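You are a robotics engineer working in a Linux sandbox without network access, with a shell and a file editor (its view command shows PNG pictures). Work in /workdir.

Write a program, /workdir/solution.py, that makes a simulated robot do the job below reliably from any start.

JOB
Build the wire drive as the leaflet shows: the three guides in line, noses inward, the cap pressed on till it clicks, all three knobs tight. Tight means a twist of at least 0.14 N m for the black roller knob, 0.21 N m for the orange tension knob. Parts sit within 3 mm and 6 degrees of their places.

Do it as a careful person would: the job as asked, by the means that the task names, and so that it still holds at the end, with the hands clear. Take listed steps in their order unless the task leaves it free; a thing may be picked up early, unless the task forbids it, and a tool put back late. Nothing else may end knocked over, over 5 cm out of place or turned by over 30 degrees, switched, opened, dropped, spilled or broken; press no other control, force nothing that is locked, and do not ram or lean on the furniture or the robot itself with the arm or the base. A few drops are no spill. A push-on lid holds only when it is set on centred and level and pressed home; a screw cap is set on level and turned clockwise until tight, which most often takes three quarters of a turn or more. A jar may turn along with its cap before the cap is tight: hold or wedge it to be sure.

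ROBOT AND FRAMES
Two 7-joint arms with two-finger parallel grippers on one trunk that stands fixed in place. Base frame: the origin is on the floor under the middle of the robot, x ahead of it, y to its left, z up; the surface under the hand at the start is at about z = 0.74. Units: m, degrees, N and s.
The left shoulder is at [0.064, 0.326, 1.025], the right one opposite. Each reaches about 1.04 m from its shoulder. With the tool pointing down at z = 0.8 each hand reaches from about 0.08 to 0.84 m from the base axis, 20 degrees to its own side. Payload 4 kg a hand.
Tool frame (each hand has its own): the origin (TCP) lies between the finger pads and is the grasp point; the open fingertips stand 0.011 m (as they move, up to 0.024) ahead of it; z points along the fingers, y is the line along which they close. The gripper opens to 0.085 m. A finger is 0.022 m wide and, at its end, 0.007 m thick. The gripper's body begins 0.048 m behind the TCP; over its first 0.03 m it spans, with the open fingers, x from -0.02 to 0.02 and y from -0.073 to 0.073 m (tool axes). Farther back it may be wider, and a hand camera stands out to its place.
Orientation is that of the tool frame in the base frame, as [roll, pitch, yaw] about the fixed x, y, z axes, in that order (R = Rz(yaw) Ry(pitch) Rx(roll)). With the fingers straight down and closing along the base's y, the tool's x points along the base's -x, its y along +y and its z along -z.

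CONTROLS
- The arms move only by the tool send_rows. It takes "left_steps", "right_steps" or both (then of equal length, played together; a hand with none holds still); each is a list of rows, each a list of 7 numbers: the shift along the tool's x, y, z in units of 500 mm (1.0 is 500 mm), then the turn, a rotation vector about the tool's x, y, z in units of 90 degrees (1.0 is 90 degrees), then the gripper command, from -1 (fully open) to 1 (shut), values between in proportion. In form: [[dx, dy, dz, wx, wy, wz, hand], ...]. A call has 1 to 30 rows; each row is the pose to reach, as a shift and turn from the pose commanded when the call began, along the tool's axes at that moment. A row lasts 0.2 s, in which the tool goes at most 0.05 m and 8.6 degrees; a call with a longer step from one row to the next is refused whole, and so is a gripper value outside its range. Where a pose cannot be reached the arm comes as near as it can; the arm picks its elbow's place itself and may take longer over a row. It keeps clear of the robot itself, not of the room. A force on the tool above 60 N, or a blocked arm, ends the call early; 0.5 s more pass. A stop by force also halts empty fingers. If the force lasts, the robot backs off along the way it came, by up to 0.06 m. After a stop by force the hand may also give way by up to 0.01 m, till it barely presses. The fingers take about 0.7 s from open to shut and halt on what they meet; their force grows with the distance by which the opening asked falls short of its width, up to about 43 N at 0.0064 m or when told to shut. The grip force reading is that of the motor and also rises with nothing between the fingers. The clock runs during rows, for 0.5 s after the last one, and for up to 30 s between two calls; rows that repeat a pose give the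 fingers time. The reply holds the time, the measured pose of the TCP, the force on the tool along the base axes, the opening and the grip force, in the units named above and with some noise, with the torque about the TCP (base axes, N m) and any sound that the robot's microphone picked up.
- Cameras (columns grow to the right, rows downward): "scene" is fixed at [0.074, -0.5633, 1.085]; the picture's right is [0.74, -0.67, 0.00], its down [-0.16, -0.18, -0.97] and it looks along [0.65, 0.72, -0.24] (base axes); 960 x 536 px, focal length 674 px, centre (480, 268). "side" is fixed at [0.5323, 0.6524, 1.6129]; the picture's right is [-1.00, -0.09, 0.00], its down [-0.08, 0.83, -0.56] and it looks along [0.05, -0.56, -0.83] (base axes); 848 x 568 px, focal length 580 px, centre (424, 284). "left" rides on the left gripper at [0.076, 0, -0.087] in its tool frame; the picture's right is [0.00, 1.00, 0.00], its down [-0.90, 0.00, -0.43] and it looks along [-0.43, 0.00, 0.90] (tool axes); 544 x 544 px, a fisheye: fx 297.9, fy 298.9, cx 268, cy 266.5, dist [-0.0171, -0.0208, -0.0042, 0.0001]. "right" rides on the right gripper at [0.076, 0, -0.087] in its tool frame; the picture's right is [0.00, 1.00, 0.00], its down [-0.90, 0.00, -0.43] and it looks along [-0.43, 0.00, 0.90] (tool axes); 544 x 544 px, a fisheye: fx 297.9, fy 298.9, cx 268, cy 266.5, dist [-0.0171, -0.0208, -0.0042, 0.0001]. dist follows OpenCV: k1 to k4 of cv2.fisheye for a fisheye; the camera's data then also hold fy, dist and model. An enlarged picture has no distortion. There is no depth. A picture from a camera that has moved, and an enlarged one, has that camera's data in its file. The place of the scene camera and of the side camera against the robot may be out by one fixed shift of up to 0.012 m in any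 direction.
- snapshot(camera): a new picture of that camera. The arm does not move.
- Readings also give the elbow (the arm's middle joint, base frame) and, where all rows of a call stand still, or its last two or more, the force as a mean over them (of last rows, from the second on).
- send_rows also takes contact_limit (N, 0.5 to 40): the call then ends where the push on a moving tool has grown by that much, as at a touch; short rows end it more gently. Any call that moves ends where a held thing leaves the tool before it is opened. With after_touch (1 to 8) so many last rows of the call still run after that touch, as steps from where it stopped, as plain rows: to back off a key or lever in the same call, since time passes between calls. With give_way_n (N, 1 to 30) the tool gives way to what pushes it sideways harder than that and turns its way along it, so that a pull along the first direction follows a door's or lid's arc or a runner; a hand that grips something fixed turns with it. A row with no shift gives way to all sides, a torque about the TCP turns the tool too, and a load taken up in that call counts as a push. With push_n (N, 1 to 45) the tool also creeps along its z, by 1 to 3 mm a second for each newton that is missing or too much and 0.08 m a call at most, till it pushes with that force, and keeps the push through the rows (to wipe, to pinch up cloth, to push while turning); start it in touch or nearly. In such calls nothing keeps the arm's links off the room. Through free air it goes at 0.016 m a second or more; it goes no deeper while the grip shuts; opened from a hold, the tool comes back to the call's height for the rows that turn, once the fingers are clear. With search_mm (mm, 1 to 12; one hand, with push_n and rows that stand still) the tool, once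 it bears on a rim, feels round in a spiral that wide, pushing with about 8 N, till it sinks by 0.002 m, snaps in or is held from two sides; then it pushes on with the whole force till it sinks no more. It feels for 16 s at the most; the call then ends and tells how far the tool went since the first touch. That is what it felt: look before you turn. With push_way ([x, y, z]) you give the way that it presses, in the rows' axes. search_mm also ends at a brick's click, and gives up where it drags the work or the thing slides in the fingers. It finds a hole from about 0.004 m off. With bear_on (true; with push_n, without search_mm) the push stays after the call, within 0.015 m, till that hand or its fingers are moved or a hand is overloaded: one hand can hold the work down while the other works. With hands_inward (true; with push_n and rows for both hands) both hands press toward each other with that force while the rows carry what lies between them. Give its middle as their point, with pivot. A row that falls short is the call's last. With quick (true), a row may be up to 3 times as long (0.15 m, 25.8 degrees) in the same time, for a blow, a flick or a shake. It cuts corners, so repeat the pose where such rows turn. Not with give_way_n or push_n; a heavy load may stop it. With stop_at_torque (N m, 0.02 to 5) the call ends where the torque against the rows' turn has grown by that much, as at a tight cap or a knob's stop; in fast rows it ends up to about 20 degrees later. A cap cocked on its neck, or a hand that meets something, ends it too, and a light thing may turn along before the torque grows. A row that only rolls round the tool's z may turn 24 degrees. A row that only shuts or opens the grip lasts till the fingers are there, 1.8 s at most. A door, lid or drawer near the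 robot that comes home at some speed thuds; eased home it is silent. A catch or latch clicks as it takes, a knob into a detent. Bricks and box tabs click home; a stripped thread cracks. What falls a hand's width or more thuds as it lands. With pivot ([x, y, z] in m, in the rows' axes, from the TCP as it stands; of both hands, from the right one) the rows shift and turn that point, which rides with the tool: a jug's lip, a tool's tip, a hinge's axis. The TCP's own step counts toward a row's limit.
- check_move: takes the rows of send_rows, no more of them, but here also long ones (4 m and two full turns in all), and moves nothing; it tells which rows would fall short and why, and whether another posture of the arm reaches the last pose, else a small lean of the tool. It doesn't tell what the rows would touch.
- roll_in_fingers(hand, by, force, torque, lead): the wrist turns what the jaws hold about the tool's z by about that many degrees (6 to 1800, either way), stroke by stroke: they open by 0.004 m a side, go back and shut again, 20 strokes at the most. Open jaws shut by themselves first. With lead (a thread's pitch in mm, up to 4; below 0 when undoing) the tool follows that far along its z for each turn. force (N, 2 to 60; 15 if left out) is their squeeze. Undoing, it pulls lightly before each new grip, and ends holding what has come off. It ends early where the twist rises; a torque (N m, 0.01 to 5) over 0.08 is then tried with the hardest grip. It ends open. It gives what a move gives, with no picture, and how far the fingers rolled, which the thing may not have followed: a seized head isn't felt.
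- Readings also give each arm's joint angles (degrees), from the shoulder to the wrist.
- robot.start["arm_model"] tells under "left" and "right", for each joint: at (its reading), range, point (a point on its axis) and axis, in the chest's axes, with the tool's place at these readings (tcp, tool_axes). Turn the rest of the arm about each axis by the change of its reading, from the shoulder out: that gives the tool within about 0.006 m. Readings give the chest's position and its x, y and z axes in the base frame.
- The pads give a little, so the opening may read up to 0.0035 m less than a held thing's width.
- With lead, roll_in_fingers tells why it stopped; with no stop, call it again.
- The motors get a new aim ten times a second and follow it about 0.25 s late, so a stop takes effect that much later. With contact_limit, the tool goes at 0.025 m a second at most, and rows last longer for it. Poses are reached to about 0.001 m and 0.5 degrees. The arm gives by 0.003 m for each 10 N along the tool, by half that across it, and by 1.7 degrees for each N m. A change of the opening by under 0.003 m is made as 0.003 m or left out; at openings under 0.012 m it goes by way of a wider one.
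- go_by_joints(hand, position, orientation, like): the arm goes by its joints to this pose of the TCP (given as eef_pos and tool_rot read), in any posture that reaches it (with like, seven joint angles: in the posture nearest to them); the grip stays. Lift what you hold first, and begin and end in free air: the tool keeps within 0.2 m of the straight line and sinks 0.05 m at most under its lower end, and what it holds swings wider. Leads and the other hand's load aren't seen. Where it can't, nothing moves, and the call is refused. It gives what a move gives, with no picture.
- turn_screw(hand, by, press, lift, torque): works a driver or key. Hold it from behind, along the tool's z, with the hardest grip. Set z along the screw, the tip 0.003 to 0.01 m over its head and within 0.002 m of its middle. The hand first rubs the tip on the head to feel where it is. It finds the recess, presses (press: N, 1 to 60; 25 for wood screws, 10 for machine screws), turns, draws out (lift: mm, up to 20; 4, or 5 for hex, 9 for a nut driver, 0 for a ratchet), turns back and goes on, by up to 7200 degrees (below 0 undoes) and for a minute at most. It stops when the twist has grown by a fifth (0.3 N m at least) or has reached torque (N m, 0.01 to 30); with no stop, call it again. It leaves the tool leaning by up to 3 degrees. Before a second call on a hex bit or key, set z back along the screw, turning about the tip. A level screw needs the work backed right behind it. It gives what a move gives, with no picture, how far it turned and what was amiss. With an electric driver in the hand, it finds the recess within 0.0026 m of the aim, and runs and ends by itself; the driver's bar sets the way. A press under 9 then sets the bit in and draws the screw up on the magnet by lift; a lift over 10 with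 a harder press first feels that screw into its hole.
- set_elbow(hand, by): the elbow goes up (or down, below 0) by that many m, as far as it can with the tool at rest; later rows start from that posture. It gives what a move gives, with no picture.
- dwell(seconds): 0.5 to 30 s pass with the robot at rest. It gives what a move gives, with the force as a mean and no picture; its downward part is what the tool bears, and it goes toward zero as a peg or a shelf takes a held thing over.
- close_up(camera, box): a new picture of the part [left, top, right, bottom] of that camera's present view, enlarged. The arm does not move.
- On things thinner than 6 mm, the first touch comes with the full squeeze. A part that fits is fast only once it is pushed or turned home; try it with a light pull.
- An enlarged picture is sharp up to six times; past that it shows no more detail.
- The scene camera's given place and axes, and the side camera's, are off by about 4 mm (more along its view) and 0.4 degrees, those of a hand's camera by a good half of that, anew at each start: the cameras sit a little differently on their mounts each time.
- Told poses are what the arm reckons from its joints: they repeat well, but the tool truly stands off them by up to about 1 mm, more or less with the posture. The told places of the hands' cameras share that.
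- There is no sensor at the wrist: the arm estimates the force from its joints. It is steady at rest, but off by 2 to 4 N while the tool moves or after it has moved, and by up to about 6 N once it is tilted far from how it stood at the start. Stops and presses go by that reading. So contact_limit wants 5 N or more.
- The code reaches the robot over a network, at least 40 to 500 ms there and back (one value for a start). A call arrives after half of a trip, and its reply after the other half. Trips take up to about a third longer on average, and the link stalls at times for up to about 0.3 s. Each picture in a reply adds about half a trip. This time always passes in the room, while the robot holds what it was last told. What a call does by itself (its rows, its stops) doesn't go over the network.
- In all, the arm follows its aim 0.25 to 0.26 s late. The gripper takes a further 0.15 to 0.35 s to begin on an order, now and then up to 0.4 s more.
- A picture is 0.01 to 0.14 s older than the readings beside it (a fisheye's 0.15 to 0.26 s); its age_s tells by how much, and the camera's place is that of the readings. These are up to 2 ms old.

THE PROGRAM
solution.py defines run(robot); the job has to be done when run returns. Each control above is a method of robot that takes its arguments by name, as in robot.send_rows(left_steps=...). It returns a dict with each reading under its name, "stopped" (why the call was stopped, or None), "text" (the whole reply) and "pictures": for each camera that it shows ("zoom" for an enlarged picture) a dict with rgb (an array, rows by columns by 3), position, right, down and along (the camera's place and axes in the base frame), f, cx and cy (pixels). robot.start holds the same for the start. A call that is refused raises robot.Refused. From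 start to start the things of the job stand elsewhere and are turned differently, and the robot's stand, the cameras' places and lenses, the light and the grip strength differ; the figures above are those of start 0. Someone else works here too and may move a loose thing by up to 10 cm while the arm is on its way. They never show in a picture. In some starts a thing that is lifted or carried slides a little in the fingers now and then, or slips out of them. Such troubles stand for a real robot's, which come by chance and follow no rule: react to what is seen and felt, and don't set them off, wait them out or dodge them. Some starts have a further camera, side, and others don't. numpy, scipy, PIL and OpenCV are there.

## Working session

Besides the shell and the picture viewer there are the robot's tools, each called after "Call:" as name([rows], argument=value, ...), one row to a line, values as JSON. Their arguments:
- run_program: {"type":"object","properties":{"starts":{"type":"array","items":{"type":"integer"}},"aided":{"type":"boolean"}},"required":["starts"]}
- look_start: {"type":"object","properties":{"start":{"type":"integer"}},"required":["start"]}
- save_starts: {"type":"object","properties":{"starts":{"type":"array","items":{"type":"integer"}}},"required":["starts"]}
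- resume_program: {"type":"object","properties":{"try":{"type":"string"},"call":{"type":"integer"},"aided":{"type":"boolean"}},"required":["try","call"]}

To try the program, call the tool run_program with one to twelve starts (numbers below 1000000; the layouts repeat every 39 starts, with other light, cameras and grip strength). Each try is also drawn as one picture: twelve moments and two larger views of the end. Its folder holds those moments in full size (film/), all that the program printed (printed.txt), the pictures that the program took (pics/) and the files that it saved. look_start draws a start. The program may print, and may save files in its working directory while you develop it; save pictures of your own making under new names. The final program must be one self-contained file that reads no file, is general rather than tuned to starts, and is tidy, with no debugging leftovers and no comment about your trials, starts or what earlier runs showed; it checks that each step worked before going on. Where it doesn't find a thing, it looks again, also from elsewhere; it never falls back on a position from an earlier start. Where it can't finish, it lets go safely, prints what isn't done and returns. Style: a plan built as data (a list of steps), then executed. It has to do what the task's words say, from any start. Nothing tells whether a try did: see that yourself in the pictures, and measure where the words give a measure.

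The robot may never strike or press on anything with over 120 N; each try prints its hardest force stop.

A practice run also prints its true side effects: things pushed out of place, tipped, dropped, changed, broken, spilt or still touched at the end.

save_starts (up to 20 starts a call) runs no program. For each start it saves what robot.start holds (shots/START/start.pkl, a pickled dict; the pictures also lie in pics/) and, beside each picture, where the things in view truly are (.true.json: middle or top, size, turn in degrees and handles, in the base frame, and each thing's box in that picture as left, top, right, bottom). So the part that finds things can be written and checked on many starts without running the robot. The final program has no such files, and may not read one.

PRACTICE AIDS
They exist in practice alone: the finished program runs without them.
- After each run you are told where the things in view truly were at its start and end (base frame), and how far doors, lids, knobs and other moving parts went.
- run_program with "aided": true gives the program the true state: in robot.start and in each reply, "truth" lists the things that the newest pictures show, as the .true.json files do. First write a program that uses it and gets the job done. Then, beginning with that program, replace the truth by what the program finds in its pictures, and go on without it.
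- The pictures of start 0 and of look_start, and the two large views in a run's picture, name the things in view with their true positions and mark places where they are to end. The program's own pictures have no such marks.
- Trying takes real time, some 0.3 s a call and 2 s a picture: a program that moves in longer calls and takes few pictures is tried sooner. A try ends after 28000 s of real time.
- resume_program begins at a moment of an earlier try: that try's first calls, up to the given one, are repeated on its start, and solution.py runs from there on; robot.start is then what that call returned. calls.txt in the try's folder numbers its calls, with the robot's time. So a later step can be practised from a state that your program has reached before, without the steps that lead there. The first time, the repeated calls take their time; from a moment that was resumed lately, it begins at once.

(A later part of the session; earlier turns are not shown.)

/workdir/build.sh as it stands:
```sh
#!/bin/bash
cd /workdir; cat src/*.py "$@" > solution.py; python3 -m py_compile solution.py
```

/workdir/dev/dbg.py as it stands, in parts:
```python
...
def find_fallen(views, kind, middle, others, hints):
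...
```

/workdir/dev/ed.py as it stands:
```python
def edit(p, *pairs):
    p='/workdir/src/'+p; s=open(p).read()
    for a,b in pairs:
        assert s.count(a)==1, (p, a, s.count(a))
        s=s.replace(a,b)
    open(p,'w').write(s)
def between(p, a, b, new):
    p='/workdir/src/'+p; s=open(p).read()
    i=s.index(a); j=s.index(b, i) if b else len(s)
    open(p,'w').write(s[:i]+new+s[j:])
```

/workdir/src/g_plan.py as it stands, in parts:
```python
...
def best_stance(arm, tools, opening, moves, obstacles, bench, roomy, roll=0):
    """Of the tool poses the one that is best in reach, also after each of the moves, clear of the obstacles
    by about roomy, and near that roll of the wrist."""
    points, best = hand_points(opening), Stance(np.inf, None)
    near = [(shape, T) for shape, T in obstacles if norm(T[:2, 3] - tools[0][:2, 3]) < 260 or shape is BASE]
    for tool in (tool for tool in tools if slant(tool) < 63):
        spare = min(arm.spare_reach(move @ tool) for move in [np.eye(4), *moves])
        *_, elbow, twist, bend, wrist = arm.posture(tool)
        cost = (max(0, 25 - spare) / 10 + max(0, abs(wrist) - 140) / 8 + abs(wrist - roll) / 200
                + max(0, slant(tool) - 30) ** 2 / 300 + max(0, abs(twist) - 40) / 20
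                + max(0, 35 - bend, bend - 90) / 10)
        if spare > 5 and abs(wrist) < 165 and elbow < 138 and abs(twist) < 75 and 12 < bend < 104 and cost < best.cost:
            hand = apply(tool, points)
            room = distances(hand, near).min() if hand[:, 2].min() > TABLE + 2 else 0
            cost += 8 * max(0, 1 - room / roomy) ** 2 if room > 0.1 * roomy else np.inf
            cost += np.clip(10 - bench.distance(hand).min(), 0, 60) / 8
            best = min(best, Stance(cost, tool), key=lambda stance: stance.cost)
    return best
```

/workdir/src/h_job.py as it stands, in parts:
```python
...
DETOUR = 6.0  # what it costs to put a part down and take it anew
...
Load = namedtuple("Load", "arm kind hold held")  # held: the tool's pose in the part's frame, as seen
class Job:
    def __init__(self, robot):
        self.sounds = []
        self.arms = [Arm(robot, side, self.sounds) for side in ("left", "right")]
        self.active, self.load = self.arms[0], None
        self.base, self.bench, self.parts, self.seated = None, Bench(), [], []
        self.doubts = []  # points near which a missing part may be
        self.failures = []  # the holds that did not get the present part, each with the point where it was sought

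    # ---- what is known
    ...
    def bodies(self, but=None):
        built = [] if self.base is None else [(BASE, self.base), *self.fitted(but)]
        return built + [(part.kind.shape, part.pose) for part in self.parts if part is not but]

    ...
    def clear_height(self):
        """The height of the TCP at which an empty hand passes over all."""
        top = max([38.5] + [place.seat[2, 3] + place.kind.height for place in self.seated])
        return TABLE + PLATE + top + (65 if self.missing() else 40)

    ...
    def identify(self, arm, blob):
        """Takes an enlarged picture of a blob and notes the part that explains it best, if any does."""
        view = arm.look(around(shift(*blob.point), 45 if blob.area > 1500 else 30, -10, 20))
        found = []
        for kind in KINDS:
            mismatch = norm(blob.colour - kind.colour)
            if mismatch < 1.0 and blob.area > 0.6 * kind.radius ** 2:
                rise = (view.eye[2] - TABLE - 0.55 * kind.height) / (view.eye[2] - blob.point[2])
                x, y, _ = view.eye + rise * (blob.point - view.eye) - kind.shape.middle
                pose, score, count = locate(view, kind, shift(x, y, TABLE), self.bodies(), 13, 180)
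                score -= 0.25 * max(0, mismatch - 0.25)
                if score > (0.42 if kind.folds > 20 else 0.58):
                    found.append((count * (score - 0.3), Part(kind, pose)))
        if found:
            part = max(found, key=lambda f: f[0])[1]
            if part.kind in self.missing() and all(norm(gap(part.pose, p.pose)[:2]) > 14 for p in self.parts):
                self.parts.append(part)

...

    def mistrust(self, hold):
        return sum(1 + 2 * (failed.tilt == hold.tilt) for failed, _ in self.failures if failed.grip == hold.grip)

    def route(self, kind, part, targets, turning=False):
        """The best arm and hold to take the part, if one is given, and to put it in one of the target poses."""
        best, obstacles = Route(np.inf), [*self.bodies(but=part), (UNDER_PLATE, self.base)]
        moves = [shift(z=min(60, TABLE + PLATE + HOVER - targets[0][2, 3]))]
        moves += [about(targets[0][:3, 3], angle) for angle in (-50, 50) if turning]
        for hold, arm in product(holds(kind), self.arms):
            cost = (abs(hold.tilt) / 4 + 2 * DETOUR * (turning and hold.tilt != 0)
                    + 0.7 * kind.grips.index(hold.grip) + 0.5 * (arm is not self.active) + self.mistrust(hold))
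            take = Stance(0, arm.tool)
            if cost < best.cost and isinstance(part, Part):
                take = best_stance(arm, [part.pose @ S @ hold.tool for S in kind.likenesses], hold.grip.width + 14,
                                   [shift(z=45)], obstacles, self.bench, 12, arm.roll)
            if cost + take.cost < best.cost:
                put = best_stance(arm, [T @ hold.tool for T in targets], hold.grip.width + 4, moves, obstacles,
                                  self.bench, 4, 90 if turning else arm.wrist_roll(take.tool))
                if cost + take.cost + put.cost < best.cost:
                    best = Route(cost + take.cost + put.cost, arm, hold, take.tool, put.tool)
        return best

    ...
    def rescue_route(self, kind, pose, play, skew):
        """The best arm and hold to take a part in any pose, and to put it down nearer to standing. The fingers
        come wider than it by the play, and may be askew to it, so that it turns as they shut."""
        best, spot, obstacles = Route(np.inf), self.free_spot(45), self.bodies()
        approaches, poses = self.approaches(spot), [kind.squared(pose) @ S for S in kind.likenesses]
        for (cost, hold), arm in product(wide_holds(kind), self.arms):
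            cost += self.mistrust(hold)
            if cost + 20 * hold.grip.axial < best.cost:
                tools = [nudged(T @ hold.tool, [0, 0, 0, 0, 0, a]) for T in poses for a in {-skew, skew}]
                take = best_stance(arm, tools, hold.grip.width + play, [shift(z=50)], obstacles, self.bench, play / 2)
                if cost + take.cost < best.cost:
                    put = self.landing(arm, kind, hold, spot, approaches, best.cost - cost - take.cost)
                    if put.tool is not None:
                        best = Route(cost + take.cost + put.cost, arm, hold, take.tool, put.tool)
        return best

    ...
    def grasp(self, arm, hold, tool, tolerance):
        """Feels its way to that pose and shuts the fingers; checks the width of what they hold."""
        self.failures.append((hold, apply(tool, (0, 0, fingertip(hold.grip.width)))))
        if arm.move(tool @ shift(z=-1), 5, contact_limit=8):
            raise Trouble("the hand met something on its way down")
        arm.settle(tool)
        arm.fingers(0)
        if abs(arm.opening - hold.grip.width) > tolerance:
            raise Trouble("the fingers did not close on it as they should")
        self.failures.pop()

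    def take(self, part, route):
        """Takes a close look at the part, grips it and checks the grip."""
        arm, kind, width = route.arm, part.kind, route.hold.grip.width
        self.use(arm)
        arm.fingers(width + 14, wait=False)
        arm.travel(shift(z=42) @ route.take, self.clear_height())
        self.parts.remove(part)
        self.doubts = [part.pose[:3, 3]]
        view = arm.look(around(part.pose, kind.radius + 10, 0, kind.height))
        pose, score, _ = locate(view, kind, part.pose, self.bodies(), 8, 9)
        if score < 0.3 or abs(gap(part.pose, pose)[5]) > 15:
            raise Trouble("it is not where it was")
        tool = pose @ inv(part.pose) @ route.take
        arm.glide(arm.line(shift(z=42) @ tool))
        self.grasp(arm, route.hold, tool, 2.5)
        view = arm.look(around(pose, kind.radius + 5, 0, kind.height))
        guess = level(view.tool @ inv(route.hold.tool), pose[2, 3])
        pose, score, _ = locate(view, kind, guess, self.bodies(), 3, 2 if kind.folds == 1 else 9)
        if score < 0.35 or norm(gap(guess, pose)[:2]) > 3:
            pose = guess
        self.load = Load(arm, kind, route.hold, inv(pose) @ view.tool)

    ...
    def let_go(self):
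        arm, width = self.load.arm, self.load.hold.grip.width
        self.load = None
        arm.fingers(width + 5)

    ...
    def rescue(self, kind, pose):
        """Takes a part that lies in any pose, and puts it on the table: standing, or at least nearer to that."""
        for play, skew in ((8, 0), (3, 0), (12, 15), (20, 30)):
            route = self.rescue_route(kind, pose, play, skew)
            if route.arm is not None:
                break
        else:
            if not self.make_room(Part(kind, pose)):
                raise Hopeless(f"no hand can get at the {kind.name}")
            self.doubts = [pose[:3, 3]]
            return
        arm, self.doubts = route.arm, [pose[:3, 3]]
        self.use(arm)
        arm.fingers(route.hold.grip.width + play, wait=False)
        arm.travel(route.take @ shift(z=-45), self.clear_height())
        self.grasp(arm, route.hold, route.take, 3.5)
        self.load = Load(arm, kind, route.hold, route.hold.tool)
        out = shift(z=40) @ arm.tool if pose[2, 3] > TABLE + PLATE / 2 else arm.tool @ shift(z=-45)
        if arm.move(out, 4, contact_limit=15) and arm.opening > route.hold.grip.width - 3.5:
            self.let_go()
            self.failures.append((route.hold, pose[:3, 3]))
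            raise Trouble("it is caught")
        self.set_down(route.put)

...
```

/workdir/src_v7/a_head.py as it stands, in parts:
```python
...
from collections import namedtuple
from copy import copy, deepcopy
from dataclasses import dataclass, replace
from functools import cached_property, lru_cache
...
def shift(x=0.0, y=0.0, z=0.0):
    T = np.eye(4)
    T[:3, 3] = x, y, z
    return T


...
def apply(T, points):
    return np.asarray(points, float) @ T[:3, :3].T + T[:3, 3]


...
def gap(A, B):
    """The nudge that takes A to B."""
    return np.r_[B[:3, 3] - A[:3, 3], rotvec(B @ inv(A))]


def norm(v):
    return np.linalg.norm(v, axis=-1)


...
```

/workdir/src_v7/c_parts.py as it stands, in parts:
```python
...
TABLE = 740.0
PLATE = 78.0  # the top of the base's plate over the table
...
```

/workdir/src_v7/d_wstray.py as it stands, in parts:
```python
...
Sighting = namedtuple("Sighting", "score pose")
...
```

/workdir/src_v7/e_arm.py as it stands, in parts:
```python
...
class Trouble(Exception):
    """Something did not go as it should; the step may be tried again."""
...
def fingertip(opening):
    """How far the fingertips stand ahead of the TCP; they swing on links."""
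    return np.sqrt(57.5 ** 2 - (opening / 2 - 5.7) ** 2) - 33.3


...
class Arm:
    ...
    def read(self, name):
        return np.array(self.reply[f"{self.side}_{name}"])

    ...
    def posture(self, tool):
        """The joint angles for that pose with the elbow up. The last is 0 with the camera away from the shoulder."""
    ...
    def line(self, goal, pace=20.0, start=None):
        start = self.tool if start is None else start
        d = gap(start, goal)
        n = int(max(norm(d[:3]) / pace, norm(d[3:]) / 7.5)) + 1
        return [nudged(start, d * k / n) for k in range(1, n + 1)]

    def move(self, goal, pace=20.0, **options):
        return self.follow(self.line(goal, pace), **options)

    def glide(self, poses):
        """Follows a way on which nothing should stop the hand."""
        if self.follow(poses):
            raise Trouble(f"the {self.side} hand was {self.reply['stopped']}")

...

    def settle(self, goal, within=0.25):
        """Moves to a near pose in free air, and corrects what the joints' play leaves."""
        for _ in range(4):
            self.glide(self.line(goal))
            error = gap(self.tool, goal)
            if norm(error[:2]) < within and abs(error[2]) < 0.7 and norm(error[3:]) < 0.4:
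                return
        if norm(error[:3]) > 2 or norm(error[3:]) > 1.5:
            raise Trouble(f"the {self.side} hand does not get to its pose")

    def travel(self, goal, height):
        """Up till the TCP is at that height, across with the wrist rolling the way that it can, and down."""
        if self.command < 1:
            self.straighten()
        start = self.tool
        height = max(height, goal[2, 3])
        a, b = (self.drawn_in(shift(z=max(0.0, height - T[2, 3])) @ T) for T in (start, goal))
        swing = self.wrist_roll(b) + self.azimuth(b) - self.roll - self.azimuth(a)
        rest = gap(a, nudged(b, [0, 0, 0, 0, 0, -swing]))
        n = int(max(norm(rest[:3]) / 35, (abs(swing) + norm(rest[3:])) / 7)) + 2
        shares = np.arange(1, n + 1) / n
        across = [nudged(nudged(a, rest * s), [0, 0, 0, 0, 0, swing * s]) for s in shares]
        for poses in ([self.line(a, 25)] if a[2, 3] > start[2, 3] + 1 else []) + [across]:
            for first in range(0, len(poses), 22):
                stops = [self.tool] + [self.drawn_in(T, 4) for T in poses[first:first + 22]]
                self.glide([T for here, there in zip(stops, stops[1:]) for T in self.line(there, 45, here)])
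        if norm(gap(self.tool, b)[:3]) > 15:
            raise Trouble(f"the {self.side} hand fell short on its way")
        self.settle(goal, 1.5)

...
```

```bash
cd /workdir; python3 - <<'E'
exec(open('dev/ed.py').read())
edit('a_head.py', ("from copy import copy, deepcopy\n", "from contextlib import contextmanager\nfrom copy import copy, deepcopy\n"))
between('e_arm.py', "    def settle(self", "    def travel(self", '''    def settle(self, goal, within=0.25):
        """Moves to a near pose in free air, and corrects what the joints' friction leaves."""
        for slack in (0, 0, 0.1, 0.2, 0.4, 0.7, 1.1, 1.5):
            self.glide(self.line(goal))
            error = gap(self.tool, goal)
            if max(norm(error[:2]) - within, abs(error[2]) - 0.7, norm(error[3:]) - 0.4) < slack:
                return
        raise Trouble(f"the {self.side} hand does not get to its pose")

''')
edit('g_plan.py',
("""        *_, elbow, twist, bend, wrist = arm.posture(tool)
""", """        azimuth, *_, elbow, twist, bend, wrist = arm.posture(tool)
        across = -np.sign(arm.shoulder[1]) * azimuth
"""),
("""                + max(0, 35 - bend, bend - 90) / 10)
""", """                + max(0, 35 - bend, bend - 90) / 10 + max(0, across - 65) / 4)
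"""))
edit('h_job.py',
("""        self.failures = []  # the holds that did not get the present part, each with the point where it was sought
""", """        self.failures = []  # the routes that did not get the present part
"""),
("""    def mistrust(self, hold):
        return sum(1 + 2 * (failed.tilt == hold.tilt) for failed, _ in self.failures if failed.grip == hold.grip)
""", """    @contextmanager
    def trying(self, route):
        \"\"\"Notes the route as one that has failed if there is trouble.\"\"\"
        try:
            yield
        except Trouble:
            self.failures.append(route)
            raise

    def mistrust(self, arm, hold):
        return sum((failed.arm is arm) + (failed.hold.grip == hold.grip) * (1 + 2 * (failed.hold.tilt == hold.tilt))
                   for failed in self.failures)
"""),
("""            cost = (abs(hold.tilt) / 4 + 2 * DETOUR * (turning and hold.tilt != 0)
                    + 0.7 * kind.grips.index(hold.grip) + 0.5 * (arm is not self.active) + self.mistrust(hold))
""", """            cost = (abs(hold.tilt) / 4 + 2 * DETOUR * (turning and hold.tilt != 0)
                    + 0.7 * kind.grips.index(hold.grip) + 0.5 * (arm is not self.active) + self.mistrust(arm, hold))
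"""),
("            cost += self.mistrust(hold)\n", "            cost += self.mistrust(arm, hold)\n"),
("""        self.failures.append((hold, apply(tool, (0, 0, fingertip(hold.grip.width)))))
""", ""),
("""            raise Trouble("the fingers did not close on it as they should")
        self.failures.pop()
""", """            raise Trouble("the fingers did not close on it as they should")
"""),
("""        arm.travel(shift(z=42) @ route.take, self.clear_height())
        self.parts.remove(part)
""", """        with self.trying(route):
            arm.travel(shift(z=42) @ route.take, self.clear_height())
        self.parts.remove(part)
"""),
("""        arm.glide(arm.line(shift(z=42) @ tool))
        self.grasp(arm, route.hold, tool, 2.5)
""", """        with self.trying(route):
            arm.glide(arm.line(shift(z=42) @ tool))
            self.grasp(arm, route.hold, tool, 2.5)
"""),
("""        found = []
        for middle in middles:
            score, pose = find_fallen(views.pop(0), kind, middle, self.bodies(), hints)
            misses = sum(norm(point - apply(pose, kind.centre)) < 25 for _, point in self.failures)
            found.append(Sighting(score - 0.08 * misses, pose))
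""", """        found, missed = [], [apply(route.take, (0, 0, fingertip(route.hold.grip.width))) for route in self.failures]
        for middle in middles:
            score, pose = find_fallen(views.pop(0), kind, middle, self.bodies(), hints)
            found.append(Sighting(score - 0.08 * sum(norm(p - apply(pose, kind.centre)) < 25 for p in missed), pose))
"""),
("""        arm.travel(route.take @ shift(z=-45), self.clear_height())
        self.grasp(arm, route.hold, route.take, 3.5)
        self.load = Load(arm, kind, route.hold, route.hold.tool)
        out = shift(z=40) @ arm.tool if pose[2, 3] > TABLE + PLATE / 2 else arm.tool @ shift(z=-45)
        if arm.move(out, 4, contact_limit=15) and arm.opening > route.hold.grip.width - 3.5:
            self.let_go()
            self.failures.append((route.hold, pose[:3, 3]))
            raise Trouble("it is caught")
""", """        with self.trying(route):
            arm.travel(route.take @ shift(z=-45), self.clear_height())
            self.grasp(arm, route.hold, route.take, 3.5)
            self.load = Load(arm, kind, route.hold, route.hold.tool)
            out = shift(z=40) @ arm.tool if pose[2, 3] > TABLE + PLATE / 2 else arm.tool @ shift(z=-45)
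            if arm.move(out, 4, contact_limit=15) and arm.opening > route.hold.grip.width - 3.5:
                self.let_go()
                raise Trouble("it is caught")
"""))
E
awk 'length>120 {print FILENAME": "FNR": "length}' src/*.py; cat dev/t5.py | head -40; OMP_NUM_THREADS=1 python3 dev/t5.py $(seq 0 9) > /tmp/a.txt & OMP_NUM_THREADS=1 python3 dev/t5.py $(seq 10 19) > /tmp/b.txt; wait; cat /tmp/a.txt /tmp/b.txt | cut -c1-250
```

```text
exec(open('/workdir/dev/lib.py').read())
for n in map(int, sys.argv[1:]):
    job = Job(Fake(n)); job.bench.room += 100
    job.base = true_pose(TRUTH[n][0])
    job.parts = [Part(next(k for k in KINDS if k.name == t['name']), true_pose(t)) for t in TRUTH[n][1:] if any(k.name == t['name'] for k in KINDS)]
    out = []
    for action, place in PLAN:
        kind = place.kind; turning = place.tight > 0
        if action != 'seat':
            k = replace(kind, grips=[Grip(0, 0, 16, 16)]) if action == 'press' else kind
            r = job.route(k, place, job.seats(place), turning)
            if r.cost > 5: out.append(f'{action} {r.cost:.1f} {r.hold and (r.hold.tilt, r.hold.grip.low)} {job.leeway(r.arm, place, r.put) if turning and r.arm else ""}')
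            continue
        routes = [(p, job.route(kind, p, job.seats(place), turning)) for p in job.loose(kind)]
        part, r = min(routes, key=lambda r: r[1].cost)
        if r.cost > 7:
            put = job.route(kind, None, job.seats(place), turning)
            bodies = job.bodies(but=part)
            tk = min((abs(h.tilt) / 4 + best_stance(a, [part.pose @ S @ h.tool for S in kind.likenesses], h.grip.width + 14, [shift(z=45)], bodies, job.bench, 12).cost, h.tilt) for h in holds(kind) for a in job.arms)
            if put.cost > 5 or tk[0] > 6: out.append(f'{kind.name[-12:]} {part.pose[:2,3].round()} route {r.cost:.1f} put {put.cost:.1f}/{put.hold and put.hold.tilt} take {tk[0]:.1f}/{tk[1]}')
        job.parts.remove(part); job.seated.append(place)
    print(n, len(TRUTH[n]), out, flush=True)
0 16 [' feed roller [893. 295.] route 10.5 put 1.7/0 take 6.8/20', 'tension knob [ 521. -233.] route 16.7 put 16.7/10 take 0.1/0', 'screw 16.7 (10, 18) [-55, 80]']
1 16 []
2 16 []
3 16 []
4 16 []
5 16 []
6 16 []
7 16 []
8 16 []
9 16 []
10 16 []
11 16 []
12 16 []
13 16 ['ssure roller [ 788. -160.] route 7.9 put 0.5/0 take 6.6/5']
14 16 []
15 16 []
16 16 []
17 16 []
18 16 []
19 16 []
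```

```bash
cd /workdir; ./build.sh dev/dbg.py; rm -rf runs/02[0-2]_start*/pics; (while true; do echo $(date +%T) $(free -m | awk 'NR==2{print $3, $7}') $(pgrep -c python); sleep 30; done > /tmp/mem.log 2>&1 &) ; echo ok
```

```text
ok
```

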